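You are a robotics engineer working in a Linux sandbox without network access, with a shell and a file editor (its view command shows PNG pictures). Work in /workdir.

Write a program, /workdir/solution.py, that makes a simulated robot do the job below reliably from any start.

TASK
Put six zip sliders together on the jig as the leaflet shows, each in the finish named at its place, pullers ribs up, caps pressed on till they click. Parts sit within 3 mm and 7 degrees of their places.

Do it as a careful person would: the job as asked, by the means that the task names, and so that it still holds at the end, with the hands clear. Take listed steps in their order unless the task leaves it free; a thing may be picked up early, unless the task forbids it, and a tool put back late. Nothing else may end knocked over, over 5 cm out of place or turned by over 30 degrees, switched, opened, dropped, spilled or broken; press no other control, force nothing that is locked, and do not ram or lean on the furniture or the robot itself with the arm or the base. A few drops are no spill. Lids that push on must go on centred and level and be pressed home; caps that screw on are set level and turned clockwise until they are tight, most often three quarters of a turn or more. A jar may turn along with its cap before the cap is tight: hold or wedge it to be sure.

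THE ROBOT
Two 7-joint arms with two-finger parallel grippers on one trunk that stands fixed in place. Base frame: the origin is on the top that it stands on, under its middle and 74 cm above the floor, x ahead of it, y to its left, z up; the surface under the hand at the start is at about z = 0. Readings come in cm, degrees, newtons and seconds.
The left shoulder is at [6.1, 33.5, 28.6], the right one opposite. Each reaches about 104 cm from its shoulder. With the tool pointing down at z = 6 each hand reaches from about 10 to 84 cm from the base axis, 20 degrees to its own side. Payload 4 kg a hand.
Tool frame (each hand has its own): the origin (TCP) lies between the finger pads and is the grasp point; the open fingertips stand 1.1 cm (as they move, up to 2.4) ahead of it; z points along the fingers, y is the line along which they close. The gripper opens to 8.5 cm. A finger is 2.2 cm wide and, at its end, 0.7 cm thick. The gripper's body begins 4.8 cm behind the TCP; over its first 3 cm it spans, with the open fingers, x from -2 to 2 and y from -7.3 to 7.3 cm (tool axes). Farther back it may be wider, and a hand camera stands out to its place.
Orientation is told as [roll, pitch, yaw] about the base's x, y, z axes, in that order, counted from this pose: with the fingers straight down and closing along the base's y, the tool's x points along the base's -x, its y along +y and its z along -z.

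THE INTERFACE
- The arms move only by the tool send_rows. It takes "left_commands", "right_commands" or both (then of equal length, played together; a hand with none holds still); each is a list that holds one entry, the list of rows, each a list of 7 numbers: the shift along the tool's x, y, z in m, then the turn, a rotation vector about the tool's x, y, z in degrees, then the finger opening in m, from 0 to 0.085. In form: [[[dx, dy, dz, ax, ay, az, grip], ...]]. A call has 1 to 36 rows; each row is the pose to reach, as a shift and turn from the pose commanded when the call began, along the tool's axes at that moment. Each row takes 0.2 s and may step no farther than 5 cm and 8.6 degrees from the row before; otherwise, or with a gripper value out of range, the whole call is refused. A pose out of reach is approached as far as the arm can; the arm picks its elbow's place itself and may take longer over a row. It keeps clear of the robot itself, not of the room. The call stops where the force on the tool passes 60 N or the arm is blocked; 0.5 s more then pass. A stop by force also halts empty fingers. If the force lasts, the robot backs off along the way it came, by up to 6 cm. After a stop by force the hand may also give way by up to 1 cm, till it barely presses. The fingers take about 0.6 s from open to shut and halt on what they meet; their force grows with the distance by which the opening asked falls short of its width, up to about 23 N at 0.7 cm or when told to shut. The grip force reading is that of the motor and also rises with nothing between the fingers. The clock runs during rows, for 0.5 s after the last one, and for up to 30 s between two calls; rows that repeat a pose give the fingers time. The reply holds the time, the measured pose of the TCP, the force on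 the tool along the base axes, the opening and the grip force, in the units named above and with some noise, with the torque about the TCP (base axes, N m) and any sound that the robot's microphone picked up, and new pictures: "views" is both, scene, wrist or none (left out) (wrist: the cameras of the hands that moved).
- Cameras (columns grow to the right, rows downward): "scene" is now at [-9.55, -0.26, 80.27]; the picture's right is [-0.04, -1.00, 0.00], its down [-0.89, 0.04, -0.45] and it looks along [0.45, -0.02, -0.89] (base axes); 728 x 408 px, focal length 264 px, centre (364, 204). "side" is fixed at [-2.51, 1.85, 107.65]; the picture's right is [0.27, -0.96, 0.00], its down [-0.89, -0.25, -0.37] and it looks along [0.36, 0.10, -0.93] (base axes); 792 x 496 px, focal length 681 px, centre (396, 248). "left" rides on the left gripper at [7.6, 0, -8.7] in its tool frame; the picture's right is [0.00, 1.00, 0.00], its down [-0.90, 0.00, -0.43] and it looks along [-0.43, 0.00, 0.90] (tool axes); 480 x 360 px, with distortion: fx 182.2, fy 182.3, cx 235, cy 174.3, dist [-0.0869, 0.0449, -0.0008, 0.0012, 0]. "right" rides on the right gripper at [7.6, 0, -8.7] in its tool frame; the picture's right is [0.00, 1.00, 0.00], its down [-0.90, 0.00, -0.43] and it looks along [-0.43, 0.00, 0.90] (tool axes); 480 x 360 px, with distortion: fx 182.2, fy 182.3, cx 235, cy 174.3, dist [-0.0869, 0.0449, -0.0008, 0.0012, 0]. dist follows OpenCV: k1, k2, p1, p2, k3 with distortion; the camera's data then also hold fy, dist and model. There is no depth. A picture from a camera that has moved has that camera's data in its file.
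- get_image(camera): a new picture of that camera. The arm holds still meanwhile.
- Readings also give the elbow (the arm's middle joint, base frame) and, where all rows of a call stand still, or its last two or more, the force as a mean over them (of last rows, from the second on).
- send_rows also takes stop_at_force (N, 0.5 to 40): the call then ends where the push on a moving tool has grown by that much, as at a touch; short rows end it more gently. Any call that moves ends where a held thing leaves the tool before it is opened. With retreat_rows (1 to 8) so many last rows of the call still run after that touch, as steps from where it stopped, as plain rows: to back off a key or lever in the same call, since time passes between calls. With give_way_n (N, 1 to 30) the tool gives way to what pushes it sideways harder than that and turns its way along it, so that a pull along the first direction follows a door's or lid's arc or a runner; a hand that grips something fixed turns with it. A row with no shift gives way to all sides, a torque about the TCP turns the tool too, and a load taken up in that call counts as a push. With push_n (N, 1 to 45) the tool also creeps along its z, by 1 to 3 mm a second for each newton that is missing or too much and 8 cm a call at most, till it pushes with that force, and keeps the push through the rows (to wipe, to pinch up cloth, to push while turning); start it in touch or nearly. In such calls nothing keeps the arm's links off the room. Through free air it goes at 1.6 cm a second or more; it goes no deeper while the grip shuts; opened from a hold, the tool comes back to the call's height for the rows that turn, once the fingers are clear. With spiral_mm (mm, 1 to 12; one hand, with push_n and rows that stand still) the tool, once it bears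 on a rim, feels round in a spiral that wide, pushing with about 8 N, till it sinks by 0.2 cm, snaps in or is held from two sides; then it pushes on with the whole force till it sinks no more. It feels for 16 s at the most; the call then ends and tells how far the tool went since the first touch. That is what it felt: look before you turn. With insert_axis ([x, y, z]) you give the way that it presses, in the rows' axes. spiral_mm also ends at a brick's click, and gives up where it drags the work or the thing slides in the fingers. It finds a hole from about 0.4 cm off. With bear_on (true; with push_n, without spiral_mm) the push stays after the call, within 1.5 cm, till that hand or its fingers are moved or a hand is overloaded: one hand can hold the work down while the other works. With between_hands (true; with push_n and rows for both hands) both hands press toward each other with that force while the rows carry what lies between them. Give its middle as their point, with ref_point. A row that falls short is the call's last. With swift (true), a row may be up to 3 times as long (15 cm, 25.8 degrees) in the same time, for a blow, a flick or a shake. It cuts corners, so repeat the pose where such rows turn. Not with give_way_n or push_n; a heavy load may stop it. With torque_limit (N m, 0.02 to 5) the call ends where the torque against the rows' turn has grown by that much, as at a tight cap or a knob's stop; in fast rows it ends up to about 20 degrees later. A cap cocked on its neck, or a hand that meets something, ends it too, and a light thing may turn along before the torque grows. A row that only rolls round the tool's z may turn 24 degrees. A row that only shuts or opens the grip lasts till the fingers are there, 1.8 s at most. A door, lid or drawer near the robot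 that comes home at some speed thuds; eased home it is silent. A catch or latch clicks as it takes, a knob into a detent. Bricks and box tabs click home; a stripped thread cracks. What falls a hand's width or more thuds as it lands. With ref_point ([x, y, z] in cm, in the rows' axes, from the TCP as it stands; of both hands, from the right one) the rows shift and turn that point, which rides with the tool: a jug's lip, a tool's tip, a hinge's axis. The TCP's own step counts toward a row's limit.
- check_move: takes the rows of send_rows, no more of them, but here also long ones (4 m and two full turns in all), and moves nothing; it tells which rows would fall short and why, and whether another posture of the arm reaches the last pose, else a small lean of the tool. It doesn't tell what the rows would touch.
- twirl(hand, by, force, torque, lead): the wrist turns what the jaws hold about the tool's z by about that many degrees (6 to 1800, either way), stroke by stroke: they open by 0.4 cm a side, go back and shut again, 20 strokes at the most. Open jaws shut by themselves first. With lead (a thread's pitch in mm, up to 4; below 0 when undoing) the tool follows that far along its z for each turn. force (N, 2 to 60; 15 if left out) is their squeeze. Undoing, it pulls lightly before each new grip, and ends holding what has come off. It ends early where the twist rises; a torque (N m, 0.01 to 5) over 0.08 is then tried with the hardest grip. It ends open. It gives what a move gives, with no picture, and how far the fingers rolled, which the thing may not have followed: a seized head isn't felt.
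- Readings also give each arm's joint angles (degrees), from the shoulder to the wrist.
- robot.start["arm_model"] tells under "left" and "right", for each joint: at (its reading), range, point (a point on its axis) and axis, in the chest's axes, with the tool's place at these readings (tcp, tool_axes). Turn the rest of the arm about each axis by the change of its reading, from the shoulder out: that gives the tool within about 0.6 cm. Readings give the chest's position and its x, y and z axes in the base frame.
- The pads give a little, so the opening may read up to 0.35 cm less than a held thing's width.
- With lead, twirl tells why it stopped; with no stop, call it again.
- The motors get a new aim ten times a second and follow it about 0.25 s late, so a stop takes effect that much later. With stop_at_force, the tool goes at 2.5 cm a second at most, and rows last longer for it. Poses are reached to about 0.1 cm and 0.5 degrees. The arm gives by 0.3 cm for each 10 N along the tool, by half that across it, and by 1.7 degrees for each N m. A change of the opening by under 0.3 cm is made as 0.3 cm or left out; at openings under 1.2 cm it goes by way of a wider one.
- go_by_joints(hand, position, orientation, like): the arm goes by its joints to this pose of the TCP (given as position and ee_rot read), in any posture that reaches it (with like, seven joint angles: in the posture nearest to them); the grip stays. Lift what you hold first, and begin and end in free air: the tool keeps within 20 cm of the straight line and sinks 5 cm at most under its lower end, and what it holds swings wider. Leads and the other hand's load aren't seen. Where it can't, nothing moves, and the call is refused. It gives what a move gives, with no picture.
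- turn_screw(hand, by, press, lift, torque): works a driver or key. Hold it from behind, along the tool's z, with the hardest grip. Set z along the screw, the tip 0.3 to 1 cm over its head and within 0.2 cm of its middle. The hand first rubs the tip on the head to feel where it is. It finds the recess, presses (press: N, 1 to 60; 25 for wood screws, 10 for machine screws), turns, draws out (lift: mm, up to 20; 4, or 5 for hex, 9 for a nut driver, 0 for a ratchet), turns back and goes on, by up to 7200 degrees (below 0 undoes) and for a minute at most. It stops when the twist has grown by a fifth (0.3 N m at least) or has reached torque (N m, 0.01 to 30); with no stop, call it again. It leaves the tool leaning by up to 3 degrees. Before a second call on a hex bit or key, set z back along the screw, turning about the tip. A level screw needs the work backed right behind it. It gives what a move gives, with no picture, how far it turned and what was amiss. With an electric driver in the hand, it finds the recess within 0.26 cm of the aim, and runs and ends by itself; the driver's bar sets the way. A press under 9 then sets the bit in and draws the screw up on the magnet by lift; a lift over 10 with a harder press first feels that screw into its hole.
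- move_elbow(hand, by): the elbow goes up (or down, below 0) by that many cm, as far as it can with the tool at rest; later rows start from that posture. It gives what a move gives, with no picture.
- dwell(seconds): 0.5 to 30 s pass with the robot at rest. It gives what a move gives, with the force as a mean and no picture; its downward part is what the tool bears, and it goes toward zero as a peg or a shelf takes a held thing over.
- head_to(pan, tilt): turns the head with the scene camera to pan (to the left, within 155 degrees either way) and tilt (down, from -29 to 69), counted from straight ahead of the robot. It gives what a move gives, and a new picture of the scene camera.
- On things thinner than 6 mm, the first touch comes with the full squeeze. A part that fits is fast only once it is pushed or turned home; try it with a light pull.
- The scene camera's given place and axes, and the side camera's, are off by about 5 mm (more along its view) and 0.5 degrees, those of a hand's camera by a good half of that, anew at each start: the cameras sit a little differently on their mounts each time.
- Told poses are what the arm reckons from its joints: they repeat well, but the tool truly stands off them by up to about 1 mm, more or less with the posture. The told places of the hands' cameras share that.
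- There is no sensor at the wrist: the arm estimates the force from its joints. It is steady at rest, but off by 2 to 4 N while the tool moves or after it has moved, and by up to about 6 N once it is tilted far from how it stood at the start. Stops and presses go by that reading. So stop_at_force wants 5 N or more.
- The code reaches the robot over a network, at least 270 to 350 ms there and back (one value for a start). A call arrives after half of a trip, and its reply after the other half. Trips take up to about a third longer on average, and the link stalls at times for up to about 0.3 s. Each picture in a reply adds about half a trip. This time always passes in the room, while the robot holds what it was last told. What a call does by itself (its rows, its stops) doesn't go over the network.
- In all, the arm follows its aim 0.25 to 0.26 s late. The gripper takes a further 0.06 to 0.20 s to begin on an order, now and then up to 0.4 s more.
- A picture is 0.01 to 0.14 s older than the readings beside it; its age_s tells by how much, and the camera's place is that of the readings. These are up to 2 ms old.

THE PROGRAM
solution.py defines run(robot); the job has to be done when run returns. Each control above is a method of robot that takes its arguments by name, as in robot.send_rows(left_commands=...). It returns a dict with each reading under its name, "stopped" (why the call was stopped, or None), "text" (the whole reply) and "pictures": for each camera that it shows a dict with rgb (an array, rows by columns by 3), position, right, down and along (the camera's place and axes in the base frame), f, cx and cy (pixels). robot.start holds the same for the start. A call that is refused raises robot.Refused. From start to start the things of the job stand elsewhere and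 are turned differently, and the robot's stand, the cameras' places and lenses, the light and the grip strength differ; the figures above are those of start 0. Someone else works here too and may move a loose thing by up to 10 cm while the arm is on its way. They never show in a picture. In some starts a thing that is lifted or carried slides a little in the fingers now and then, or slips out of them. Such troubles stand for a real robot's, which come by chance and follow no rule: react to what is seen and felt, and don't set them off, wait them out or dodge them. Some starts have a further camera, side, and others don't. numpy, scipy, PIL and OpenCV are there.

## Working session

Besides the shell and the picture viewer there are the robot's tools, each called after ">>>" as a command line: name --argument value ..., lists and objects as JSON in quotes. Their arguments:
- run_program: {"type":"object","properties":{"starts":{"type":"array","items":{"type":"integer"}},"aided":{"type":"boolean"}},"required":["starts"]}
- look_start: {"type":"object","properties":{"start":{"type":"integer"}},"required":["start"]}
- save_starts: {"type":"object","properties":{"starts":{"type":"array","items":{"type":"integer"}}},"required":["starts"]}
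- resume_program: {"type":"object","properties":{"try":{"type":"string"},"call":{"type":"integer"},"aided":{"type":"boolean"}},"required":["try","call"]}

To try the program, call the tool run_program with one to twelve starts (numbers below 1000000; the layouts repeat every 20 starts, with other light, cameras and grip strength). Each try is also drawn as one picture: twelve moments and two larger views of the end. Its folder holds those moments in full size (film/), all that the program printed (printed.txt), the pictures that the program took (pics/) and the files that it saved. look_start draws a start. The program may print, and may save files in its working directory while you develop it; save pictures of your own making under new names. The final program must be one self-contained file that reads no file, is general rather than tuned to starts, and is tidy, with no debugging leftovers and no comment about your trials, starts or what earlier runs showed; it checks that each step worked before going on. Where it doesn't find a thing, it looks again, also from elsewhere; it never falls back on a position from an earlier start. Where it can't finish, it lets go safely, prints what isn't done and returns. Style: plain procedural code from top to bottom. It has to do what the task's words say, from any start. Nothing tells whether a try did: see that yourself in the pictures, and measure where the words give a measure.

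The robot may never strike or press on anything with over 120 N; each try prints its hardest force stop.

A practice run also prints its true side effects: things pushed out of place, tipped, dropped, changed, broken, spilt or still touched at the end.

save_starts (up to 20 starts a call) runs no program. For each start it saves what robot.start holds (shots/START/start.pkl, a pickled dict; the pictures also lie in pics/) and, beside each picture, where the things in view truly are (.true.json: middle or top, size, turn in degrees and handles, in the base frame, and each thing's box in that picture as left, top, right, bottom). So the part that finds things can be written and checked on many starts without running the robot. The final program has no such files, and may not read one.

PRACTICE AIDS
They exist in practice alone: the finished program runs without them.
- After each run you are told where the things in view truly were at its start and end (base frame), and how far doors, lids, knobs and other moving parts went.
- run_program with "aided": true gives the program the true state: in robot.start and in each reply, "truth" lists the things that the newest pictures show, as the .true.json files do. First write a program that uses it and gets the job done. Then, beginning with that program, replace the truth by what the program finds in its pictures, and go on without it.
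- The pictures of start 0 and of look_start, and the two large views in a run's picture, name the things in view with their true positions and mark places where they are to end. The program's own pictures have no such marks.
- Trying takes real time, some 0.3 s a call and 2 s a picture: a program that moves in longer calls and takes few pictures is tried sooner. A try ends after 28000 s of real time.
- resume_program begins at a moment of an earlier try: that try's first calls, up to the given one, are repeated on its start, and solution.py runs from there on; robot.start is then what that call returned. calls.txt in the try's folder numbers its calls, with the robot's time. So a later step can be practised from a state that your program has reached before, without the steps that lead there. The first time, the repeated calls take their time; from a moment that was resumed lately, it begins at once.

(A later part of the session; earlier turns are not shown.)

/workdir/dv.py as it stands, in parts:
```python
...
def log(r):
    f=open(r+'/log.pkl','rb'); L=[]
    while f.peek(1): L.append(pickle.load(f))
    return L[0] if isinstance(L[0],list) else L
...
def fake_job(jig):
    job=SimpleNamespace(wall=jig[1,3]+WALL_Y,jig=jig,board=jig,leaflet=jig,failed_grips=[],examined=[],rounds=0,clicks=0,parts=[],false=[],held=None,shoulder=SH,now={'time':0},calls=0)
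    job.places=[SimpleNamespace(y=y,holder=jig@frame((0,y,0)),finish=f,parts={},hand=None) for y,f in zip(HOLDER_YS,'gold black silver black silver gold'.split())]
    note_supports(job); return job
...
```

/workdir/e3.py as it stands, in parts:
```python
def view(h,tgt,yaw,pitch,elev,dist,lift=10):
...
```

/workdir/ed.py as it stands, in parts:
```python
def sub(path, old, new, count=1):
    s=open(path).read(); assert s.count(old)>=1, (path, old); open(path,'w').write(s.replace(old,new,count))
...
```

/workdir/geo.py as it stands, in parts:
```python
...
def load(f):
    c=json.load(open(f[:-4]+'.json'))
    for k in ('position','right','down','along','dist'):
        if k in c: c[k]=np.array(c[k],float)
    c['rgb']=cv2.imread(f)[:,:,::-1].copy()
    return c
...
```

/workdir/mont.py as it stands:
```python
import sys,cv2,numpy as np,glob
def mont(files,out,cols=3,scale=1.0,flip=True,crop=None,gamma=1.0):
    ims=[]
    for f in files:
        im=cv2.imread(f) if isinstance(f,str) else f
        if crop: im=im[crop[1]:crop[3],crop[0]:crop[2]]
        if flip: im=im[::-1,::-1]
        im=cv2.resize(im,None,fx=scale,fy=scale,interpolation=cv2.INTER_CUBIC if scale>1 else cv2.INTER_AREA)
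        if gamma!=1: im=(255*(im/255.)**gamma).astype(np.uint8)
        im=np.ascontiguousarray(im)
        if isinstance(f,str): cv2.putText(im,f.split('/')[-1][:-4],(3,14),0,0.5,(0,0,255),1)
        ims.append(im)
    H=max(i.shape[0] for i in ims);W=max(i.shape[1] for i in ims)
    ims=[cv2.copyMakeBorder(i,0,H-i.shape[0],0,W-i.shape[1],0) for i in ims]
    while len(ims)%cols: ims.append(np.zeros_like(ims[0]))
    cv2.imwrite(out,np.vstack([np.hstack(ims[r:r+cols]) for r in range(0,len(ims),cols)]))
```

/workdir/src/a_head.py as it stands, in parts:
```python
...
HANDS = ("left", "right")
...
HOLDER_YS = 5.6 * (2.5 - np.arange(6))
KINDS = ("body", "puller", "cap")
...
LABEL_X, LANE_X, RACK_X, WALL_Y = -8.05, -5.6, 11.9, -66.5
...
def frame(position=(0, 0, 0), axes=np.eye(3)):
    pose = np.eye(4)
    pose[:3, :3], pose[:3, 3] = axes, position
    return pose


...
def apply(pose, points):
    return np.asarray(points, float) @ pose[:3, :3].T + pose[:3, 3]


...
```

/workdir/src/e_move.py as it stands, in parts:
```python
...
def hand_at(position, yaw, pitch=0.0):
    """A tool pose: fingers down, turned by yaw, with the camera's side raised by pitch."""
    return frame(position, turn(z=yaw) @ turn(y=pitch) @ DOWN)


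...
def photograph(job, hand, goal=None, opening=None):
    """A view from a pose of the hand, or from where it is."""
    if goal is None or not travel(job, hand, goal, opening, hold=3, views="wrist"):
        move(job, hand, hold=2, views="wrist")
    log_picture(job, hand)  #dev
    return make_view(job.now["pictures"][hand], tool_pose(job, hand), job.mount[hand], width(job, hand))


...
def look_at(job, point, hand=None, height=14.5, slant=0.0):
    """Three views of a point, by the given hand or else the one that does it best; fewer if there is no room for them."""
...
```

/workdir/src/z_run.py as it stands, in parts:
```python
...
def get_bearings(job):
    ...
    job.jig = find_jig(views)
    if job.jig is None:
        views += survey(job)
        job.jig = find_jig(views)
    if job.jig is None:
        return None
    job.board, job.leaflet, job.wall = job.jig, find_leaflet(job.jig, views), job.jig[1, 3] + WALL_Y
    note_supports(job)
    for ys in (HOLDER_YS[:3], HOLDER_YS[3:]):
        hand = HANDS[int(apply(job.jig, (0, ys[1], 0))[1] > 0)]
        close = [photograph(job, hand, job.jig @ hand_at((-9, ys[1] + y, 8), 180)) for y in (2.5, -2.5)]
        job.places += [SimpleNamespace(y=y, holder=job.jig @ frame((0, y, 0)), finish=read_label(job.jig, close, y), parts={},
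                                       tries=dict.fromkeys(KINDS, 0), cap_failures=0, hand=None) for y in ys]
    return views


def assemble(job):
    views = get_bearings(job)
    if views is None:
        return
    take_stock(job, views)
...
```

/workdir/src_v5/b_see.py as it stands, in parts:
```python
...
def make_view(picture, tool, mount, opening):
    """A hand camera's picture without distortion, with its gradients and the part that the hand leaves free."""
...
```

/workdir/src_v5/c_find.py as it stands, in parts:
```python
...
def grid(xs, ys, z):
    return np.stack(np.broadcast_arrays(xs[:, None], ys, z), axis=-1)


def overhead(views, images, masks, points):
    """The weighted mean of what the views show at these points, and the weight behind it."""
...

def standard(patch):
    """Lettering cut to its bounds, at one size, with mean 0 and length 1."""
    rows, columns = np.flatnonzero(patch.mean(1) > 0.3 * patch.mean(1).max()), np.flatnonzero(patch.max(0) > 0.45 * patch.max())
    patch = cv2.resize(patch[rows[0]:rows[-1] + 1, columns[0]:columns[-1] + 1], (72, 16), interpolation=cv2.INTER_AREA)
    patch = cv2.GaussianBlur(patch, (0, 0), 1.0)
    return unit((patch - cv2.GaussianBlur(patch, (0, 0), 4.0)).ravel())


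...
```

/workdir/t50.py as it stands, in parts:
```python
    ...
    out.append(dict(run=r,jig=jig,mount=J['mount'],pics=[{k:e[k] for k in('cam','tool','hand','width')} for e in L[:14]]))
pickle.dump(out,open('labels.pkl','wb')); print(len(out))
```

View /workdir/v/a.png

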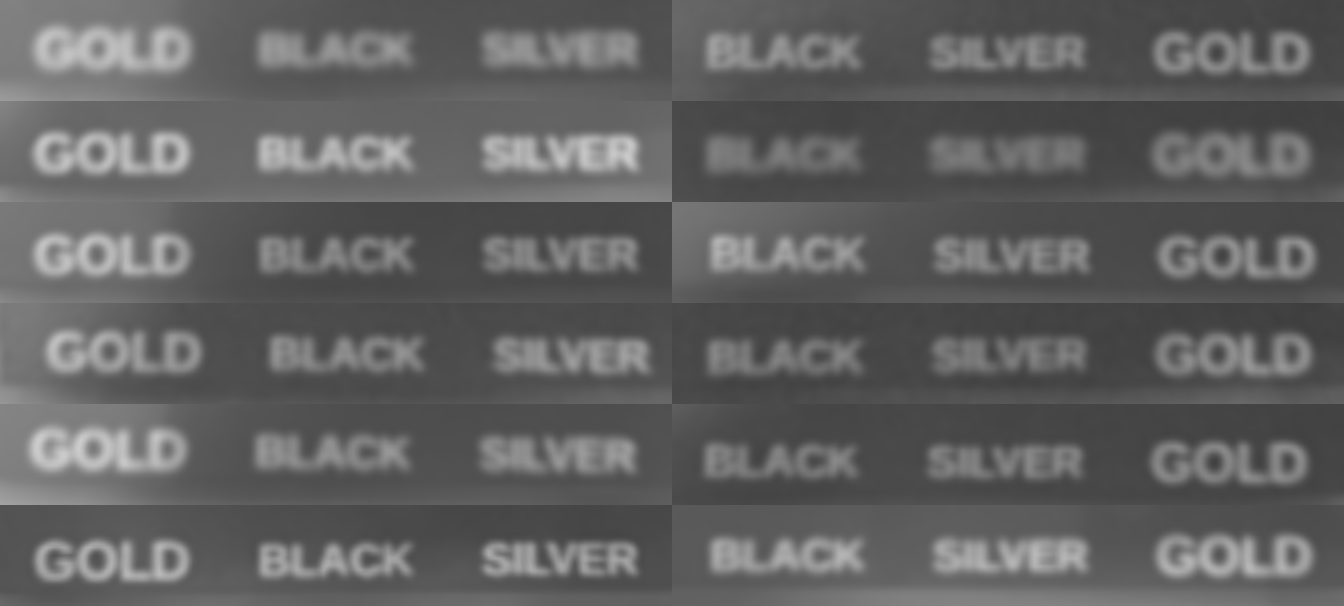

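```bash
cd /workdir; cat > t52.py <<'E'
from dv import *
D=pickle.load(open('labels.pkl','rb'))
def strokes(patch):
    return cv2.GaussianBlur(patch,(0,0),1.5)-cv2.GaussianBlur(patch,(0,0),S2)
def likeness(jig,views,y):
    points = apply(jig, grid(LABEL_X + np.arange(0.95, -0.85, -0.04), y + np.arange(2.8, -2.8, -0.04), 0.0))
    seen = overhead(views, [view.grey for view in views], [view.free for view in views], points)[0]
    seen = strokes(np.log(seen+10))
    out={}
    for word in ("gold","silver","black"):
        canvas = cv2.putText(np.zeros((90, 330), np.uint8), word.upper(), (10, 70), cv2.FONT_HERSHEY_SIMPLEX, 2.4, 255, 9)
        x,y0,w,h=cv2.boundingRect(canvas)
        best=[]
        for size in product((92,96,100),(19,22,25)):
            letters=np.pad(cv2.resize(canvas[y0:y0+h,x:x+w].astype(np.float32),size,interpolation=cv2.INTER_AREA),4)
            best.append((cv2.matchTemplate(seen,strokes(cv2.GaussianBlur(letters,(0,0),1.5)),cv2.TM_CCOEFF_NORMED).max(),size))
        out[word]=max(best)
    return out
truth='gold black silver black silver gold'.split()
VV=[[make_view(e['cam'],e['tool'],d['mount'][e['hand']],e['width']) for e in d['pics'][10:14]] for d in D]
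for S2 in (3,4,6):
  res=[]
  for d,V in zip(D,VV):
    for i,y in enumerate(HOLDER_YS):
        o=likeness(d['jig'],V[:2] if i<3 else V[2:],y)
        res.append((o[truth[i]][0]-max(v[0] for k,v in o.items() if k!=truth[i]),o[truth[i]][0],d['run'],i,o[truth[i]][1]))
  res.sort(); print(S2,np.percentile([r[0] for r in res],(0,5,50)),np.percentile([r[1] for r in res],(0,5,50)))
  for r in res[:4]: print('  ',r)
from collections import Counter
print(Counter((truth[r[3]],r[4]) for r in res))
E
python t52.py
```

```text
3 [0.24 0.3  0.37] [0.72 0.78 0.85]
   (np.float32(0.24139762), np.float32(0.72338283), 'runs/025_start78', 3, (96, 22))
   (np.float32(0.2523375), np.float32(0.74303895), 'runs/024_start43', 1, (96, 22))
   (np.float32(0.26411918), np.float32(0.74735165), 'runs/025_start78', 4, (96, 19))
   (np.float32(0.2662613), np.float32(0.7537162), 'runs/024_start43', 2, (96, 19))
4 [0.23 0.29 0.36] [0.78 0.83 0.88]
   (np.float32(0.23104602), np.float32(0.77894056), 'runs/025_start78', 3, (96, 22))
   (np.float32(0.23441279), np.float32(0.79347765), 'runs/024_start43', 1, (96, 22))
   (np.float32(0.26570886), np.float32(0.8137745), 'runs/026_start81', 1, (96, 22))
   (np.float32(0.26919776), np.float32(0.8051374), 'runs/025_start78', 4, (96, 19))
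6 [0.19 0.24 0.3 ] [0.84 0.87 0.91]
   (np.float32(0.19490284), np.float32(0.84751904), 'runs/024_start43', 1, (96, 22))
   (np.float32(0.19995809), np.float32(0.83900493), 'runs/025_start78', 3, (96, 22))
   (np.float32(0.22524476), np.float32(0.8727095), 'runs/025_start79', 3, (96, 22))
   (np.float32(0.22791356), np.float32(0.8626243), 'runs/026_start81', 1, (96, 22))
Counter({('gold', (96, 25)): 74, ('black', (96, 22)): 73, ('silver', (96, 19)): 58, ('silver', (96, 22)): 16, ('black', (96, 19)): 1})
```

```bash
cd /workdir; cat ed.py; python - <<'E'
from ed import *
s=open(C).read()
i=s.index('def standard(patch)')
s=s[:i]+'''def strokes(patch):
    return cv2.GaussianBlur(patch, (0, 0), 1.5) - cv2.GaussianBlur(patch, (0, 0), 3.5)


def read_label(jig, views, y):
    """The finish named in front of the holder at y, and by how much that word suits better than the next."""
    points = apply(jig, grid(LABEL_X + np.arange(0.95, -0.85, -0.04), y + np.arange(2.8, -2.8, -0.04), 0.0))
    seen = strokes(np.log(overhead(views, [view.grey for view in views], [view.free for view in views], points)[0] + 10))
    likeness = {}
    for word in ("gold", "silver", "black"):
        canvas = cv2.putText(np.zeros((90, 330), np.float32), word.upper(), (10, 70), cv2.FONT_HERSHEY_SIMPLEX, 2.4, 1, 9)
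        left, top, length, height = cv2.boundingRect(np.uint8(canvas > 0.5))
        sizes = [cv2.resize(canvas[top:top + height, left:left + length], (96, tall), interpolation=cv2.INTER_AREA) for tall in (19, 22, 25)]
        likeness[word] = max(cv2.matchTemplate(seen, strokes(cv2.GaussianBlur(np.pad(letters, 4), (0, 0), 1.5)), cv2.TM_CCOEFF_NORMED).max()
                             for letters in sizes)
    print(y, {k: round(float(v), 2) for k, v in likeness.items()})  #dev
    *_, second, best = sorted(likeness, key=likeness.get)
    return best, likeness[best] - likeness[second]
'''
s=s.replace("np.zeros((90, 330), np.float32), word.upper(), (10, 70), cv2.FONT_HERSHEY_SIMPLEX, 2.4, 1, 9)","np.zeros((90, 330), np.uint8), word.upper(), (10, 70), cv2.FONT_HERSHEY_SIMPLEX, 2.4, 255, 9)")
s=s.replace("cv2.boundingRect(np.uint8(canvas > 0.5))","cv2.boundingRect(canvas)").replace("cv2.resize(canvas[top:top + height, left:left + length], (96","cv2.resize(np.float32(canvas[top:top + height, left:left + length]), (96")
open(C,'w').write(s)
sub(Z,'''    for ys in (HOLDER_YS[:3], HOLDER_YS[3:]):
        hand = HANDS[int(apply(job.jig, (0, ys[1], 0))[1] > 0)]
        close = [photograph(job, hand, job.jig @ hand_at((-9, ys[1] + y, 8), 180)) for y in (2.5, -2.5)]
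        job.places += [SimpleNamespace(y=y, holder=job.jig @ frame((0, y, 0)), finish=read_label(job.jig, close, y), parts={},
                                       tries=dict.fromkeys(KINDS, 0), cap_failures=0, hand=None) for y in ys]
    return views
''','''    for ys in (HOLDER_YS[:3], HOLDER_YS[3:]):
        hand = HANDS[int(apply(job.jig, (0, ys[1], 0))[1] > 0)]
        close = [photograph(job, hand, job.jig @ hand_at((-9, ys[1] + y, 8), 180)) for y in (2.5, -2.5)]
        for y in ys:
            finish, lead = read_label(job.jig, close, y)
            if lead < 0.15:
                closer = look_at(job, apply(job.jig, (LABEL_X, y, 0)))
                finish, lead = max([(finish, lead), *(read_label(job.jig, [view], y) for view in closer)], key=lambda reading: reading[1])
            job.places.append(SimpleNamespace(y=y, holder=job.jig @ frame((0, y, 0)), finish=finish, parts={},
                                              tries=dict.fromkeys(KINDS, 0), cap_failures=0, hand=None))
    return views
''')
E
cat > t53.py <<'E'
from dv import *
import io,contextlib
D=pickle.load(open('labels.pkl','rb'))
truth='gold black silver black silver gold'.split()
res=[]
for d in D:
    V=[make_view(e['cam'],e['tool'],d['mount'][e['hand']],e['width']) for e in d['pics'][10:14]]
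    for i,y in enumerate(HOLDER_YS):
        with contextlib.redirect_stdout(io.StringIO()): f,l=read_label(d['jig'],V[:2] if i<3 else V[2:],y)
        res.append(l if f==truth[i] else -1)
print(np.percentile(res,(0,5,50)))
E
python t53.py; grep -E '^PLAN|STRESS|lost|!!|END|Not done|^jig' runs/027_start105/printed.txt | grep -v snap | cut -c1-200
```

```text
def sub(path, old, new, count=1):
    s=open(path).read(); assert s.count(old)>=1, (path, old); open(path,'w').write(s.replace(old,new,count))
def cut(path, start, end=None):
    s=open(path).read(); i=s.index(start); j=s.index(end,i) if end else len(s); return s[i:j]
def swap(path, start, end, new): sub(path, cut(path,start,end), new)
A,B,C,D,E,F,G,H,Z=['/workdir/src/'+f+'.py' for f in 'a_head b_see c_find d_parts e_move f_stock g_plan h_work z_run'.split()]
[0.24 0.29 0.37]
  !! call 22 right [31.03, -39.02, 11.0] aim [31.0, -39.0, 11.0] None ['right hand out of reach, approached as far as the arm can: row 1']
jig [27.78, 8.51, 1.9] leaflet [0.3, -3.8, -0.0] ['g', 'b', 's', 'b', 's', 'g'] t 303.6 missing set() 18
PLAN t303 c92 0 gold body [18.82, 29.22, 1.71] y-73 t0 right w1.7 o3.3 cost 9.0 lean 0 stop [22.24, 22.53, 2.74] y-0 t0
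PLAN t339 c105 0 gold body [22.21, 22.57, 2.7] y0 t0 right w1.7 o3.3 cost 0.7 lean 0 FIT
PLAN t370 c117 0 gold puller [39.48, 16.08, 1.9] y-4 t0 left w1.7 o3.3 cost 6.5 lean 15 FIT
  STRESS drop gold puller [38.3, 21.15, 3.58] y-3 t0
lost gold puller [38.0, 22.8, 3.6]
PLAN t431 c139 0 gold puller [39.4, 5.82, 1.92] y-3 t0 left w1.7 o3.3 cost 6.4 lean 15 FIT
PLAN t472 c153 0 gold cap [32.64, -14.5, 1.3] y37 t0 right w0.9 o2.5 cost 0.4 lean 0 FIT
PLAN t489 c158 0 gold puller [28.68, 22.44, 3.15] y1 t3 left w1.7 o3.3 cost 12.8 lean 17 stop [39.71, 16.25, 2.31] y-0 t12
PLAN t524 c171 0 gold body [25.96, 22.57, 2.7] y4 t0 right w1.7 o3.3 cost 18.5 lean 30 stop [22.24, 22.53, 2.74] y-0 t0
  !! call 177 right [27.88, 22.62, 4.7] aim [27.9, 22.8, 5.4] stopped in row 2 (right hand): the force on the tool changed by as muc []
PLAN t558 c184 0 gold body [25.94, 22.54, 2.7] y3 t0 right w1.7 o3.3 cost 14.3 lean 10 stop [22.24, 22.53, 2.74] y-0 t0
PLAN t558 c184 0 gold puller [39.71, 16.14, 1.91] y-2 t0 left w1.7 o3.3 cost 6.8 lean 15 FIT
  STRESS drop gold puller [39.28, 17.77, 3.75] y-2 t0
lost gold puller [38.9, 19.5, 3.8]
  !! call 221 right [31.04, -38.95, 11.01] aim [31.1, -39.0, 11.0] None ['right hand out of reach, approached as far as the arm can: row 1']
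PLAN t1013 c273 0 gold puller [38.52, 20.93, 2.56] y177 t15 right w1.7 o3.3 cost 11.1 lean 11 FIT
PLAN t1055 c285 0 gold puller [38.49, 20.76, 2.44] y-9 t34 right w1.7 o3.3 cost 19.8 lean 8 stop [39.71, 16.25, 1.98] y-0 t0
PLAN t1087 c294 0 gold puller [38.53, 20.62, 2.43] y-5 t0 right w3.8 o5.3 cost 22.8 lean 17 stop [39.71, 16.25, 2.42] y9 t17
PLAN t1123 c304 0 gold puller [39.1, 22.22, 1.78] y-46 t18 left w1.7 o3.3 cost 16.2 lean 14 stop [39.71, 16.25, 1.98] y-0 t0
lost gold puller [39.1, 22.2, 1.8]
PLAN t1618 c372 0 gold puller [38.63, 23.08, 1.83] y-35 t20 left w1.7 o3.3 cost 16.1 lean 12 stop [39.71, 16.25, 1.98] y-0 t0
PLAN t1669 c385 0 gold puller [40.56, 16.11, 1.98] y-3 t0 right w1.7 o3.3 cost 7.8 lean 15 FIT
  !! call 395 right [28.55, 22.51, 5.87] aim [28.5, 22.5, 5.3] stopped in row 4 (right hand): the force on the tool changed by as muc []
PLAN t1715 c400 0 gold puller [28.63, 22.53, 3.61] y2 t8 right w1.7 o3.3 cost 3.6 lean 23 FIT
PLAN t1762 c416 0 gold puller [28.66, 22.55, 3.61] y1 t9 right w1.7 o3.3 cost 11.6 lean 24 stop [39.71, 16.25, 2.31] y-0 t12
PLAN t1799 c428 0 gold puller [39.69, 16.23, 1.95] y-0 t0 right w1.7 o3.3 cost 6.4 lean 15 FIT
  !! call 440 right [29.11, 22.57, 5.84] aim [29.1, 22.5, 5.3] stopped in row 4 (right hand): the force on the tool changed by as muc []
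PLAN t1850 c445 0 gold puller [28.63, 22.55, 3.64] y0 t8 right w1.7 o3.3 cost 3.6 lean 23 FIT
PLAN t1898 c461 0 gold puller [28.68, 22.57, 3.64] y1 t8 right w1.7 o3.3 cost 11.6 lean 23 stop [39.71, 16.25, 2.31] y-0 t12
PLAN t1935 c473 0 gold puller [38.15, 21.3, 2.16] y-4 t0 right w1.7 o3.3 cost 22.4 lean 15 stop [39.66, 5.85, 1.98] y-0 t0
lost gold puller [38.1, 21.3, 2.2]
PLAN t1993 c485 0 gold puller [39.1, 16.26, 2.22] y-1 t0 left w1.7 o3.3 cost 20.9 lean 15 stop [39.66, 5.85, 1.98] y-0 t0
PLAN t2049 c497 0 gold puller [40.19, 5.8, 1.89] y-0 t0 right w1.7 o3.3 cost 8.3 lean 15 FIT
PLAN t2102 c516 0 gold cap [32.64, -14.5, 1.3] y37 t0 right w0.9 o2.5 cost 0.3 lean 0 FIT
PLAN t2144 c535 1 black body [37.02, 31.08, 1.67] y-2 t0 left w1.7 o3.3 cost 10.8 lean 0 stop [22.2, 14.13, 2.74] y-0 t0
PLAN t2186 c550 1 black body [22.31, 14.01, 2.68] y-1 t0 right w1.7 o3.3 cost 8.0 lean 0 stop [22.22, 16.93, 2.74] y-0 t0
PLAN t2219 c563 1 black body [22.1, 16.96, 2.68] y0 t0 right w1.7 o3.3 cost 0.7 lean 0 FIT
PLAN t2247 c575 2 silver body [42.48, 38.25, 1.7] y94 t0 left w1.7 o3.3 cost 7.0 lean 0 stop [22.19, 11.33, 2.74] y-0 t0
  STRESS drop silver body [36.74, -11.06, 6.26] y-0 t55
lost silver body [36.8, -9.4, 4.0]
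PLAN t2306 c596 2 silver body [38.5, -11.01, 1.69] y1 t0 right w1.7 o3.3 cost 6.6 lean 0 stop [22.19, 11.33, 2.74] y-0 t0
PLAN t2338 c609 2 silver body [22.23, 11.34, 2.69] y1 t0 right w1.7 o3.3 cost 0.6 lean 0 FIT
PLAN t2366 c621 3 black body [26.78, 47.01, 0.78] y90 t0 left w1.7 o3.3 cost 8.0 lean 0 stop [22.16, 5.73, 2.74] y-0 t0
PLAN t2414 c637 3 black body [22.04, 5.74, 2.67] y-1 t0 left w1.7 o3.3 cost 0.3 lean 0 FIT
PLAN t2442 c649 4 silver body [18.93, 43.14, 0.79] y17 t0 left w3.4 o5.0 cost 23.9 lean 30 stop [22.14, 0.13, 2.74] y-60 t0
PLAN t2442 c649 5 gold body [34.43, 45.57, 0.79] y137 t0 left w1.7 o3.3 cost 7.9 lean 0 stop [22.11, -5.47, 2.74] y-0 t0
PLAN t2483 c664 5 gold body [22.19, -5.52, 2.7] y-2 t0 left w1.7 o3.3 cost 0.5 lean 0 FIT
PLAN t2511 c676 4 silver body [18.93, 43.14, 0.79] y17 t0 left w3.4 o5.0 cost 23.9 lean 30 stop [22.14, 0.13, 2.74] y-60 t0
PLAN t2558 c693 4 silver body [22.09, 0.17, 2.66] y-60 t0 left w1.7 o2.4 cost 9.0 lean 0 stop [22.14, 0.13, 2.74] y-0 t0
PLAN t2586 c705 4 silver body [22.11, 0.09, 2.67] y-2 t0 left w1.7 o3.3 cost 0.4 lean 0 FIT
PLAN t2616 c717 1 black puller [39.48, 11.14, 1.91] y1 t0 left w1.7 o3.3 cost 6.5 lean 15 FIT
PLAN t2658 c733 2 silver puller [39.48, 21.56, 1.91] y2 t0 left w1.7 o3.3 cost 6.5 lean 15 FIT
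lost silver puller [39.5, 21.6, 1.9]
PLAN t2679 c740 2 silver puller [39.46, 0.83, 1.88] y2 t0 left w1.7 o3.3 cost 6.6 lean 15 FIT
END t 2719.3 calls 753 pictures 371 cpu 1080 MB 413
Not done: the black cap at place 2 from the left.
Not done: the silver cap at place 3 from the left.
Not done: the black puller at place 4 from the left.
Not done: the black cap at place 4 from the left.
Not done: the silver puller at place 5 from the left.
Not done: the silver cap at place 5 from the left.
Not done: the gold puller at place 6 from the left.
Not done: the gold cap at place 6 from the left.
```

```bash
cd /workdir; awk '/^PLAN t370/{p=1} /^PLAN t2144/{p=0} p' runs/027_start105/printed.txt | grep -v "None$" | cut -c1-210
```

```text
PLAN t370 c117 0 gold puller [39.48, 16.08, 1.9] y-4 t0 left w1.7 o3.3 cost 6.5 lean 15 FIT
  holder [-0.11  0.03 -0.  ] [0.54 0.4  0.53]
  seat p78 body [-0.02, -0.03, -0.0] [-0.0, 0.0, -0.4] s7.2 [0.52, 0.63, 0.62] T[g [0.04, -0.02, -0.0] y0 t0]
  check 0.13 [0.7]
  shut c126 [39.91, 15.99, 4.11] F [0.6, -0.4, -0.1] w 1.68 
  STRESS drop gold puller [38.3, 21.15, 3.58] y-3 t0
lost gold puller [38.0, 22.8, 3.6]
  examine p85 [38.8, 19.9] gold puller [38.15, 21.3, 2.16] y-4 t0 flat s9.1 tr2.2 [0.58, 0.7, 0.61] [1.5, -0.2, 'ribs', 5.8] T[g [0.05, 0.1, 0.04] y-2 t0]
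PLAN t431 c139 0 gold puller [39.4, 5.82, 1.92] y-3 t0 left w1.7 o3.3 cost 6.4 lean 15 FIT
  check 0.16 [0.66]
  shut c143 [39.87, 5.84, 4.26] F [0.6, 0.0, -0.6] w 1.72 
  laid c148 [29.03, 22.52, 5.53] F [1.6, -1.5, 0.4] w 1.72 
  seat p89 puller [0.1, -0.09, 0.01] [1.2, 2.5, 0.6] s9.3 [0.63, 0.56, 0.57] T[g [0.02, 0.06, 0.05] y1 t0]
  holder [-0.02 -0.03  0.  ] [0.4  0.58 0.44]
  seat p89 body [-0.04, -0.08, -0.0] [-0.0, 0.0, -1.9] s5.5 [0.86, 0.5, 0.74] T[g [-0.03, 0.1, -0.0] y0 t0]
PLAN t472 c153 0 gold cap [32.64, -14.5, 1.3] y37 t0 right w0.9 o2.5 cost 0.4 lean 0 FIT
  holder [-0.06  0.07  0.  ] [0.47 0.62 0.48]
  seat p92 body [-0.08, -0.02, 0.0] [0.0, -0.0, 4.1] s5.6 [0.76, 0.78, 0.46] T[g [0.04, -0.07, -0.0] y0 t0]
PLAN t489 c158 0 gold puller [28.68, 22.44, 3.15] y1 t3 left w1.7 o3.3 cost 12.8 lean 17 stop [39.71, 16.25, 2.31] y-0 t12
  check 0.24 [0.47]
  shut c163 [29.17, 22.37, 5.42] F [-0.1, 1.5, 0.7] w 1.72 
  put down c166 [39.62, 16.29, 4.68] F [0.7, 1.3, 2.5] w 1.72 
  again p96 [39.7, 16.3] gold puller [39.71, 16.14, 1.91] y-2 t0 flat s8.3 tr2.0 [0.62, 0.65, 0.61] [1.6, -0.2, 'ribs', 4.5] T[g [0.09, 0.06, -0.01] y-1 t0]
PLAN t524 c171 0 gold body [25.96, 22.57, 2.7] y4 t0 right w1.7 o3.3 cost 18.5 lean 30 stop [22.24, 22.53, 2.74] y-0 t0
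  check 0.18 [0.48]
  shut c176 [27.9, 22.61, 4.65] F [1.3, -4.2, 1.0] w 1.76 
  !! call 177 right [27.88, 22.62, 4.7] aim [27.9, 22.8, 5.4] stopped in row 2 (right hand): the force on the tool changed by as muc []
  put down c178 [27.89, 22.62, 4.7] F [1.3, -7.5, -0.7] w 1.76 
  seat p100 body [-0.09, -0.05, -0.0] [0.0, -0.0, 3.2] s9.3 [0.77, 0.69, 0.69] T[g [0.06, -0.04, -0.0] y3 t0]
  again p100 [25.9, 22.5] gold body [25.94, 22.54, 2.7] y3 t0 flat s9.3 tr2.6 [0.77, 0.69, 0.69] [1.2, -0.2] T[g [0.06, -0.04, -0.0] y3 t0]
PLAN t558 c184 0 gold body [25.94, 22.54, 2.7] y3 t0 right w1.7 o3.3 cost 14.3 lean 10 stop [22.24, 22.53, 2.74] y-0 t0
PLAN t558 c184 0 gold puller [39.71, 16.14, 1.91] y-2 t0 left w1.7 o3.3 cost 6.8 lean 15 FIT
  jig share [0.48 0.24 0.75]
  holder [-0.11  0.02 -0.  ] [0.53 0.45 0.53]
  seat p103 body [-0.09, -0.01, 0.0] [0.0, -0.0, 2.3] s7.2 [0.52, 0.65, 0.64] T[g [0.11, -0.03, -0.0] y3 t0]
  check 0.08 [0.69]
  shut c193 [39.58, 16.16, 4.17] F [0.7, 0.6, 0.8] w 1.72 
  STRESS drop gold puller [39.28, 17.77, 3.75] y-2 t0
lost gold puller [38.9, 19.5, 3.8]
  examine p110 [38.6, 19.5] gold puller [38.17, 21.01, 2.47] y175 t13 LEAN s3.8 tr0.9 [0.38, 0.57, 0.41] [1.4, -0.2, 'ribs', 4.7] T[g [0.03, 0.39, -0.27] y-2 t0]
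  examine p116 [38.9, 19.5] gold puller [38.48, 20.93, 2.55] y177 t16 LEAN s3.9 tr0.9 [0.51, 0.49, 0.39] [1.4, -0.2, 'ribs', 3.4] T[g [0.12, 0.07, -0.05] y-2 t0]
  examine p116 [40.7, 21.4] gold puller [38.49, 20.94, 2.51] y176 t11 LEAN s3.8 tr0.9 [0.49, 0.48, 0.42] [1.4, -0.2, 'ribs', 3.6] T[g [0.11, 0.06, -0.01] y-2 t0]
  examine p116 [38.9, 22.1] gold puller [38.5, 20.96, 2.48] y176 t11 LEAN s3.7 tr0.9 [0.43, 0.48, 0.47] [1.4, -0.2, 'ribs', 3.8] T[g [0.1, 0.04, 0.02] y-2 t0]
  examine p116 [37.0, 21.4] gold puller [38.39, 20.91, 2.62] y174 t14 LEAN s2.9 tr0.7 [0.3, 0.52, 0.39] [1.4, -0.2, 'ribs', 3.3] T[g [0.21, 0.09, -0.12] y-2 t0]
  examine p116 [36.3, 19.5] gold puller [38.15, 20.98, 2.7] y179 t19 LEAN s2.9 tr0.7 [0.45, 0.45, 0.27] [1.4, -0.2, 'ribs', 2.9] T[g [0.05, 0.42, -0.5] y-2 t0]
  elbow right [30.8, 19.9, 56.7, 137.6, -30.3, 35.2, -30.0] [19.2, -26.09, 68.01]
  !! call 221 right [31.04, -38.95, 11.01] aim [31.1, -39.0, 11.0] None ['right hand out of reach, approached as far as the arm can: row 1']
  elbow now [23.8, 17.5, 46.8, 137.5, -24.5, 33.0, -37.2] [18.29, -28.41, 68.6]
  examine p129 [38.6, 19.5] gold puller [38.52, 20.93, 2.56] y177 t15 LEAN s4.0 tr1.0 [0.54, 0.49, 0.42] [1.3, -0.1, 'ribs', 3.7] T[g [0.08, 0.07, -0.06] y-2 t0]
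  examine p132 [16.0, -24.6] black puller [19.27, -24.65, 0.85] y-1 t90 LEAN s2.2 tr0.6 [0.76, 0.8, 0.2] [0.2, -0.6, 'ribs', 1.0] 
  examine p135 [19.3, -24.7] black puller [21.83, -24.7, 0.27] y-0 t88 LEAN s2.5 tr0.7 [0.16, 0.86, 0.56] [0.1, -0.7, 'ribs', 0.7] 
  examine p138 [21.8, -24.7] black puller [19.15, -24.64, 0.29] y-0 t89 LEAN s3.1 tr0.9 [0.43, 0.82, 0.57] [0.1, -0.6, 'ribs', 1.0] 
  examine p144 [44.8, -24.2] black puller [40.93, -24.65, 0.65] y180 t77 LEAN s2.8 tr0.8 [0.77, 0.27, 0.8] [0.1, -0.5, 'ribs', 0.8] 
  examine p147 [40.9, -24.6] black puller [42.03, -24.64, 0.59] y180 t77 LEAN s3.2 tr0.9 [0.87, 0.17, 0.8] [0.1, -0.6, 'ribs', 0.5] 
  seat p153 puller [-0.11, 0.02, 0.0] [-0.2, 3.3, -1.6] s-0.2 [0.27, 0.2, 0.29] 
  by joints right [26.0, 22.1, 60.6, 107.5, -21.8, 63.0, 22.8]
PLAN t1013 c273 0 gold puller [38.52, 20.93, 2.56] y177 t15 right w1.7 o3.3 cost 11.1 lean 11 FIT
  holder [-0.06  0.06 -0.  ] [0.46 0.59 0.54]
  seat p168 body [-0.09, -0.07, -0.0] [0.0, -0.0, 3.2] s8.5 [0.87, 0.82, 0.63] T[g [0.06, -0.01, -0.0] y3 t0]
  check 0.18 [0.51]
  shut c280 [38.22, 20.8, 5.1] F [0.1, 0.6, 2.4] w 0.0 
  again p172 [38.5, 20.9] gold puller [38.49, 20.76, 2.44] y-9 t34 LEAN s4.0 tr1.0 [0.48, 0.56, 0.36] [1.3, -0.3, 'ribs', 2.9] T[g [0.01, 0.04, 0.06] y-8 t0]
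PLAN t1055 c285 0 gold puller [38.49, 20.76, 2.44] y-9 t34 right w1.7 o3.3 cost 19.8 lean 8 stop [39.71, 16.25, 1.98] y-0 t0
  check 0.08 [0.6]
  shut c289 [36.58, 21.53, 5.07] F [1.2, 0.1, -0.4] w 0.0 
  again p176 [38.5, 20.8] gold puller [38.53, 20.62, 2.43] y-5 t0 flat s8.3 tr2.0 [0.57, 0.56, 0.61] [1.4, -0.3, 'ribs', 3.9] T[g [0.07, -0.02, 0.07] y-4 t0]
PLAN t1087 c294 0 gold puller [38.53, 20.62, 2.43] y-5 t0 right w3.8 o5.3 cost 22.8 lean 17 stop [39.71, 16.25, 2.42] y9 t17
  check 0.1 [0.6]
  shut c298 [38.35, 19.31, 4.23] F [1.5, 1.5, -0.6] w 0.0 
  again p180 [38.5, 20.6] gold puller [39.1, 22.22, 1.78] y-46 t18 LEAN s3.6 tr0.9 [0.68, 0.34, 0.31] [1.7, -0.5, 'ribs', 4.2] T[g [-0.1, -0.12, 0.32] y-42 t19]
PLAN t1123 c304 0 gold puller [39.1, 22.22, 1.78] y-46 t18 left w1.7 o3.3 cost 16.2 lean 14 stop [39.71, 16.25, 1.98] y-0 t0
lost gold puller [39.1, 22.2, 1.8]
  examine p186 [37.3, 24.3] silver puller [39.57, 24.36, 1.03] y-0 t0 flat s4.2 tr1.0 [0.37, 0.4, 0.51] [0.1, 0.1, 'ribs', 2.7] T[s [0.03, 0.04, -0.03] y1 t0]
  examine p186 [41.2, 23.0] silver puller [39.57, 24.36, 1.03] y-0 t0 flat s4.2 tr1.0 [0.37, 0.4, 0.51] [0.1, 0.1, 'ribs', 2.7] T[s [0.03, 0.04, -0.03] y1 t0]
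  examine p189 [39.1, 22.2] silver puller [39.49, 24.33, 1.04] y0 t0 flat s3.9 tr0.9 [0.53, 0.28, 0.36] [0.1, 0.3, 'ribs', 3.6] T[s [0.11, 0.07, -0.04] y1 t0]
  examine p189 [40.9, 24.1] silver puller [39.5, 24.33, 1.04] y0 t0 flat s4.0 tr0.9 [0.53, 0.28, 0.36] [0.1, 0.3, 'ribs', 3.6] T[s [0.1, 0.07, -0.04] y1 t0]
  examine p189 [39.1, 24.8] silver puller [39.49, 24.33, 1.04] y0 t0 flat s3.9 tr0.9 [0.53, 0.28, 0.36] [0.1, 0.3, 'ribs', 3.6] T[s [0.11, 0.07, -0.04] y1 t0]
  examine p189 [37.3, 24.1] silver puller [39.5, 24.33, 1.04] y0 t0 flat s3.9 tr0.9 [0.53, 0.28, 0.36] [0.1, 0.3, 'ribs', 3.5] T[s [0.1, 0.07, -0.04] y1 t0]
  examine p189 [36.5, 22.2] silver puller [39.49, 24.33, 1.04] y0 t0 flat s3.9 tr0.9 [0.53, 0.28, 0.37] [0.1, 0.3, 'ribs', 3.6] T[s [0.11, 0.07, -0.04] y1 t0]
  examine p189 [37.3, 20.4] silver puller [39.5, 24.33, 1.04] y0 t0 flat s3.9 tr0.9 [0.53, 0.28, 0.36] [0.1, 0.3, 'ribs', 3.6] T[s [0.1, 0.07, -0.04] y1 t0]
  examine p202 [37.3, 24.5] silver puller [39.48, 24.37, 1.03] y1 t0 flat s4.4 tr1.0 [0.5, 0.38, 0.51] [0.1, 0.0, 'ribs', 6.9] T[s [0.12, 0.03, -0.03] y1 t0]
  examine p205 [40.2, 19.8] gold puller [38.63, 23.08, 1.83] y-35 t20 LEAN s4.0 tr1.0 [0.52, 0.67, 0.59] [1.6, -0.4, 'ribs', 1.9] T[g [-0.03, 0.12, 0.07] y-32 t19]
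  examine p205 [41.2, 23.0] gold puller [38.63, 23.08, 1.83] y-35 t20 LEAN s4.1 tr1.0 [0.52, 0.68, 0.59] [1.6, -0.4, 'ribs', 2.0] T[g [-0.03, 0.12, 0.07] y-32 t19]
  examine p208 [38.6, 23.1] silver puller [39.49, 24.38, 1.02] y0 t0 flat s5.8 tr1.4 [0.51, 0.44, 0.51] [0.1, 0.2, 'ribs', 2.5] T[s [0.11, 0.02, -0.02] y1 t0]
  examine p208 [38.6, 23.1] gold puller [39.11, 21.77, 1.95] y-46 t33 LEAN s3.1 tr0.7 [0.41, 0.45, 0.31] [1.7, -0.5, 'ribs', 2.4] T[g [-0.11, 0.33, 0.15] y-42 t19]
  examine p208 [37.3, 24.5] gold puller [39.01, 21.97, 2.01] y-46 t16 LEAN s3.1 tr0.7 [0.54, 0.39, 0.34] [1.7, -0.5, 'ribs', 2.5] T[g [-0.01, 0.13, 0.09] y-42 t19]
  examine p226 [25.2, -8.3] silver puller [28.36, -5.58, 2.99] y-178 t26 LEAN s3.3 tr0.8 [0.48, 0.6, 0.52] [0.1, 0.3, 'ribs', 1.7] 
  examine p226 [28.0, -8.3] silver puller [28.36, -5.58, 2.99] y-178 t26 LEAN s3.2 tr0.8 [0.48, 0.59, 0.52] [0.1, 0.3, 'ribs', 1.7] 
  examine p226 [28.0, -5.5] silver puller [28.2, -5.58, 2.98] y-177 t26 LEAN s3.2 tr0.8 [0.49, 0.6, 0.45] [0.1, 0.3, 'ribs', 1.3] 
PLAN t1618 c372 0 gold puller [38.63, 23.08, 1.83] y-35 t20 left w1.7 o3.3 cost 16.1 lean 12 stop [39.71, 16.25, 1.98] y-0 t0
  check 0.18 [0.49]
  shut c376 [37.3, 24.44, 4.61] F [-2.6, 1.1, 2.5] w 1.93 
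  put down c379 [37.26, 16.19, 4.52] F [0.1, 0.7, 4.3] w 1.72 
  again p242 [39.8, 16.2] gold puller [40.56, 16.11, 1.98] y-3 t0 flat s5.7 tr1.4 [0.43, 0.51, 0.48] [1.6, -0.3, 'ribs', 3.8] T[g [0.04, 0.09, 0.22] y-1 t0]
PLAN t1669 c385 0 gold puller [40.56, 16.11, 1.98] y-3 t0 right w1.7 o3.3 cost 7.8 lean 15 FIT
  check 0.25 [0.59]
  shut c391 [40.5, 16.14, 4.12] F [0.9, 1.3, 0.2] w 1.72 
  !! call 395 right [28.55, 22.51, 5.87] aim [28.5, 22.5, 5.3] stopped in row 4 (right hand): the force on the tool changed by as muc []
  laid c395 [28.55, 22.51, 5.87] F [1.1, -1.5, -1.3] w 1.72 
  seat p246 puller [0.05, -0.0, 0.47] [0.4, 8.0, 1.0] s9.7 [0.68, 0.61, 0.72] T[g [0.07, -0.03, 0.09] y2 t7]
  holder [-0.03  0.05 -0.  ] [0.45 0.53 0.49]
  seat p246 body [-0.08, -0.07, 0.0] [0.0, -0.0, 3.2] s5.0 [0.85, 0.77, 0.61] T[g [0.02, 0.0, -0.0] y3 t0]
  seat p246 puller [0.01, 0.01, 0.48] [0.3, 8.2, 1.1] s9.7 [0.69, 0.61, 0.72] T[g [0.07, -0.03, 0.09] y2 t7]
  again p246 [28.6, 22.5] gold puller [28.63, 22.53, 3.61] y2 t8 LEAN s9.7 tr2.3 [0.69, 0.61, 0.72] [1.6, -0.4, 'ribs', 4.0] T[g [0.07, -0.03, 0.09] y2 t7]
PLAN t1715 c400 0 gold puller [28.63, 22.53, 3.61] y2 t8 right w1.7 o3.3 cost 3.6 lean 23 FIT
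  holder [-0.04  0.05 -0.  ] [0.46 0.55 0.47]
  seat p249 body [-0.08, -0.07, 0.0] [0.0, -0.0, 3.0] s4.8 [0.81, 0.71, 0.62] T[g [0.03, 0.01, -0.0] y3 t0]
  check 0.19 [0.51]
  shut c407 [29.36, 22.59, 5.62] F [2.3, -0.7, -1.6] w 1.72 
  laid c411 [29.1, 22.59, 5.8] F [2.3, 0.2, 7.6] w 1.72 
  seat p253 puller [0.04, 0.03, 0.47] [-1.5, 8.7, 0.4] s9.9 [0.7, 0.66, 0.63] T[g [0.04, -0.05, 0.09] y1 t7]
  holder [-0.04  0.05 -0.  ] [0.51 0.62 0.46]
  seat p253 body [-0.09, -0.04, 0.0] [0.0, -0.0, 3.8] s4.0 [0.6, 0.35, 0.63] T[g [0.04, -0.02, -0.0] y3 t0]
  seat p253 puller [0.05, 0.02, 0.47] [-1.6, 8.7, 0.7] s10.0 [0.7, 0.67, 0.63] T[g [0.04, -0.05, 0.09] y1 t7]
  again p253 [28.7, 22.5] gold puller [28.66, 22.55, 3.61] y1 t9 LEAN s10.0 tr2.4 [0.7, 0.67, 0.63] [1.6, -0.4, 'ribs', 4.4] T[g [0.04, -0.05, 0.09] y1 t7]
PLAN t1762 c416 0 gold puller [28.66, 22.55, 3.61] y1 t9 right w1.7 o3.3 cost 11.6 lean 24 stop [39.71, 16.25, 2.31] y-0 t12
  check 0.2 [0.47]
  shut c420 [29.41, 22.66, 5.65] F [2.5, -0.7, -1.8] w 1.72 
  put down c423 [39.71, 16.26, 4.74] F [1.6, -0.1, 2.5] w 1.72 
  again p257 [39.7, 16.3] gold puller [39.69, 16.23, 1.95] y-0 t0 flat s7.3 tr1.7 [0.59, 0.48, 0.56] [1.4, -0.2, 'ribs', 2.3] T[g [0.01, -0.03, 0.25] y-1 t0]
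PLAN t1799 c428 0 gold puller [39.69, 16.23, 1.95] y-0 t0 right w1.7 o3.3 cost 6.4 lean 15 FIT
  holder [-0.05  0.05 -0.  ] [0.52 0.62 0.59]
  seat p260 body [-0.1, -0.05, -0.0] [0.0, -0.0, 3.3] s8.8 [0.76, 0.71, 0.72] T[g [0.06, -0.02, -0.0] y3 t0]
  check 0.09 [0.69]
  shut c436 [40.18, 16.26, 4.07] F [1.7, 0.4, -1.0] w 1.72 
  !! call 440 right [29.11, 22.57, 5.84] aim [29.1, 22.5, 5.3] stopped in row 4 (right hand): the force on the tool changed by as muc []
  laid c440 [29.11, 22.57, 5.84] F [1.7, 0.1, 0.3] w 1.72 
  seat p264 puller [0.05, 0.03, 0.5] [1.0, 8.0, -0.1] s9.2 [0.71, 0.63, 0.59] T[g [0.06, -0.05, 0.06] y1 t7]
  holder [-0.05  0.09 -0.  ] [0.45 0.51 0.46]
  seat p264 body [-0.11, -0.09, 0.0] [0.0, -0.0, 2.9] s4.8 [0.76, 0.84, 0.63] T[g [0.07, -0.01, -0.0] y3 t0]
  seat p264 puller [0.06, 0.01, 0.5] [1.1, 7.9, -0.6] s9.2 [0.7, 0.64, 0.6] T[g [0.07, -0.05, 0.06] y1 t7]
  again p264 [28.6, 22.6] gold puller [28.63, 22.55, 3.64] y0 t8 LEAN s9.2 tr2.2 [0.7, 0.64, 0.6] [1.6, -0.4, 'ribs', 3.8] T[g [0.07, -0.05, 0.06] y1 t7]
PLAN t1850 c445 0 gold puller [28.63, 22.55, 3.64] y0 t8 right w1.7 o3.3 cost 3.6 lean 23 FIT
  holder [-0.05  0.05 -0.  ] [0.45 0.56 0.43]
  seat p267 body [-0.08, -0.07, 0.0] [0.0, -0.0, 2.8] s4.9 [0.79, 0.85, 0.65] T[g [0.04, 0.0, -0.0] y3 t0]
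  check 0.18 [0.48]
  shut c452 [29.33, 22.52, 5.75] F [2.2, 2.1, -1.2] w 1.72 
  laid c456 [29.03, 22.6, 5.74] F [1.1, -0.4, 7.0] w 1.68 
  seat p271 puller [0.03, 0.03, 0.44] [1.5, 5.3, 0.7] s8.4 [0.65, 0.59, 0.61] T[g [0.07, -0.05, 0.12] y1 t7]
  holder [-0.03  0.04 -0.  ] [0.52 0.62 0.48]
  seat p271 body [-0.14, -0.01, 0.0] [0.0, -0.0, 3.6] s4.0 [0.57, 0.46, 0.65] T[g [0.07, -0.05, -0.0] y2 t0]
  seat p271 puller [0.11, 0.03, 0.5] [-1.4, 8.2, 1.0] s9.6 [0.69, 0.65, 0.6] T[g [0.02, -0.07, 0.06] y1 t7]
  again p271 [28.6, 22.6] gold puller [28.68, 22.57, 3.64] y1 t8 LEAN s9.6 tr2.3 [0.69, 0.65, 0.6] [1.6, -0.4, 'ribs', 4.1] T[g [0.02, -0.07, 0.06] y1 t7]
PLAN t1898 c461 0 gold puller [28.68, 22.57, 3.64] y1 t8 right w1.7 o3.3 cost 11.6 lean 23 stop [39.71, 16.25, 2.31] y-0 t12
  check 0.17 [0.49]
  shut c465 [29.42, 22.6, 5.67] F [2.2, 0.6, -1.1] w 1.68 
  put down c468 [39.73, 16.28, 4.66] F [0.6, -0.6, 3.0] w 1.68 
  again p275 [39.7, 16.3] gold puller [39.7, 16.27, 1.95] y0 t0 flat s7.4 tr1.8 [0.64, 0.5, 0.49] [1.4, -0.2, 'ribs', 3.9] T[g [-0.0, 0.03, 0.25] y0 t0]
PLAN t1935 c473 0 gold puller [38.15, 21.3, 2.16] y-4 t0 right w1.7 o3.3 cost 22.4 lean 15 stop [39.66, 5.85, 1.98] y-0 t0
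  check 0.1 [0.11]
lost gold puller [38.1, 21.3, 2.2]
  examine p285 [38.1, 23.9] silver puller [39.56, 24.12, 1.77] y1 t56 LEAN s3.0 tr0.7 [0.4, 0.37, 0.47] [0.1, 0.4, 'ribs', 2.7] T[s [0.04, 0.28, -0.77] y1 t0]
  examine p285 [38.1, 18.7] gold puller [39.1, 16.26, 2.22] y-1 t0 flat s5.7 tr1.4 [0.52, 0.5, 0.44] [1.7, -0.4, 'ribs', 5.4] T[g [0.1, 0.04, -0.32] y-1 t0]
PLAN t1993 c485 0 gold puller [39.1, 16.26, 2.22] y-1 t0 left w1.7 o3.3 cost 20.9 lean 15 stop [39.66, 5.85, 1.98] y-0 t0
  check 0.15 [0.65]
  shut c489 [36.93, 16.3, 4.7] F [-0.2, -0.5, 0.1] w 1.64 
  put down c492 [37.43, 5.8, 4.47] F [1.3, -1.2, 0.7] w 1.64 
  again p289 [39.6, 5.8] gold puller [40.19, 5.8, 1.89] y-0 t0 flat s7.4 tr1.8 [0.61, 0.64, 0.58] [1.6, -0.3, 'ribs', 3.3] T[g [0.01, 0.1, 0.01] y1 t0]
PLAN t2049 c497 0 gold puller [40.19, 5.8, 1.89] y-0 t0 right w1.7 o3.3 cost 8.3 lean 15 FIT
  holder [-0.07  0.07 -0.  ] [0.52 0.61 0.53]
  seat p292 body [-0.11, -0.07, -0.0] [0.0, -0.0, 3.1] s8.1 [0.78, 0.77, 0.67] T[g [0.09, -0.02, -0.0] y2 t0]
  check 0.14 [0.62]
  shut c507 [40.01, 5.78, 4.05] F [1.1, 0.7, -2.5] w 1.72 
  laid c511 [28.35, 22.54, 5.35] F [1.5, -0.4, -1.6] w 1.72 
  seat p296 puller [-0.06, 0.01, 0.0] [0.7, 1.6, 0.7] s9.6 [0.75, 0.56, 0.69] T[g [0.02, -0.05, 0.06] y1 t0]
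  holder [-0.06  0.07 -0.  ] [0.43 0.53 0.47]
  seat p296 body [-0.12, -0.08, 0.0] [0.0, -0.0, 2.8] s6.1 [0.89, 0.82, 0.53] T[g [0.09, -0.01, -0.0] y2 t0]
PLAN t2102 c516 0 gold cap [32.64, -14.5, 1.3] y37 t0 right w0.9 o2.5 cost 0.3 lean 0 FIT
  check 0.11 [0.77]
  shut c520 [32.62, -14.42, 3.52] F [-0.8, -0.4, -1.6] w 0.92 
  set (0, 0) 0.45 c527 [25.72, 22.56, 6.07] F [1.4, -1.2, 4.0] w 0.92 
  press 0.30: 0.13 c532 [25.68, 22.55, 6.34] F [0.8, -1.7, 4.7] w 0.0 
  press 0.70: 0.09 c533 [25.69, 22.6, 6.3] F [-0.3, -3.8, 11.0] w 0.0 
  !! call 534 ['heard: snap']
  press 0.95: -0.01 c534 [25.69, 22.56, 6.2] F [0.4, -3.5, 12.8] w 0.0 SNAP
```

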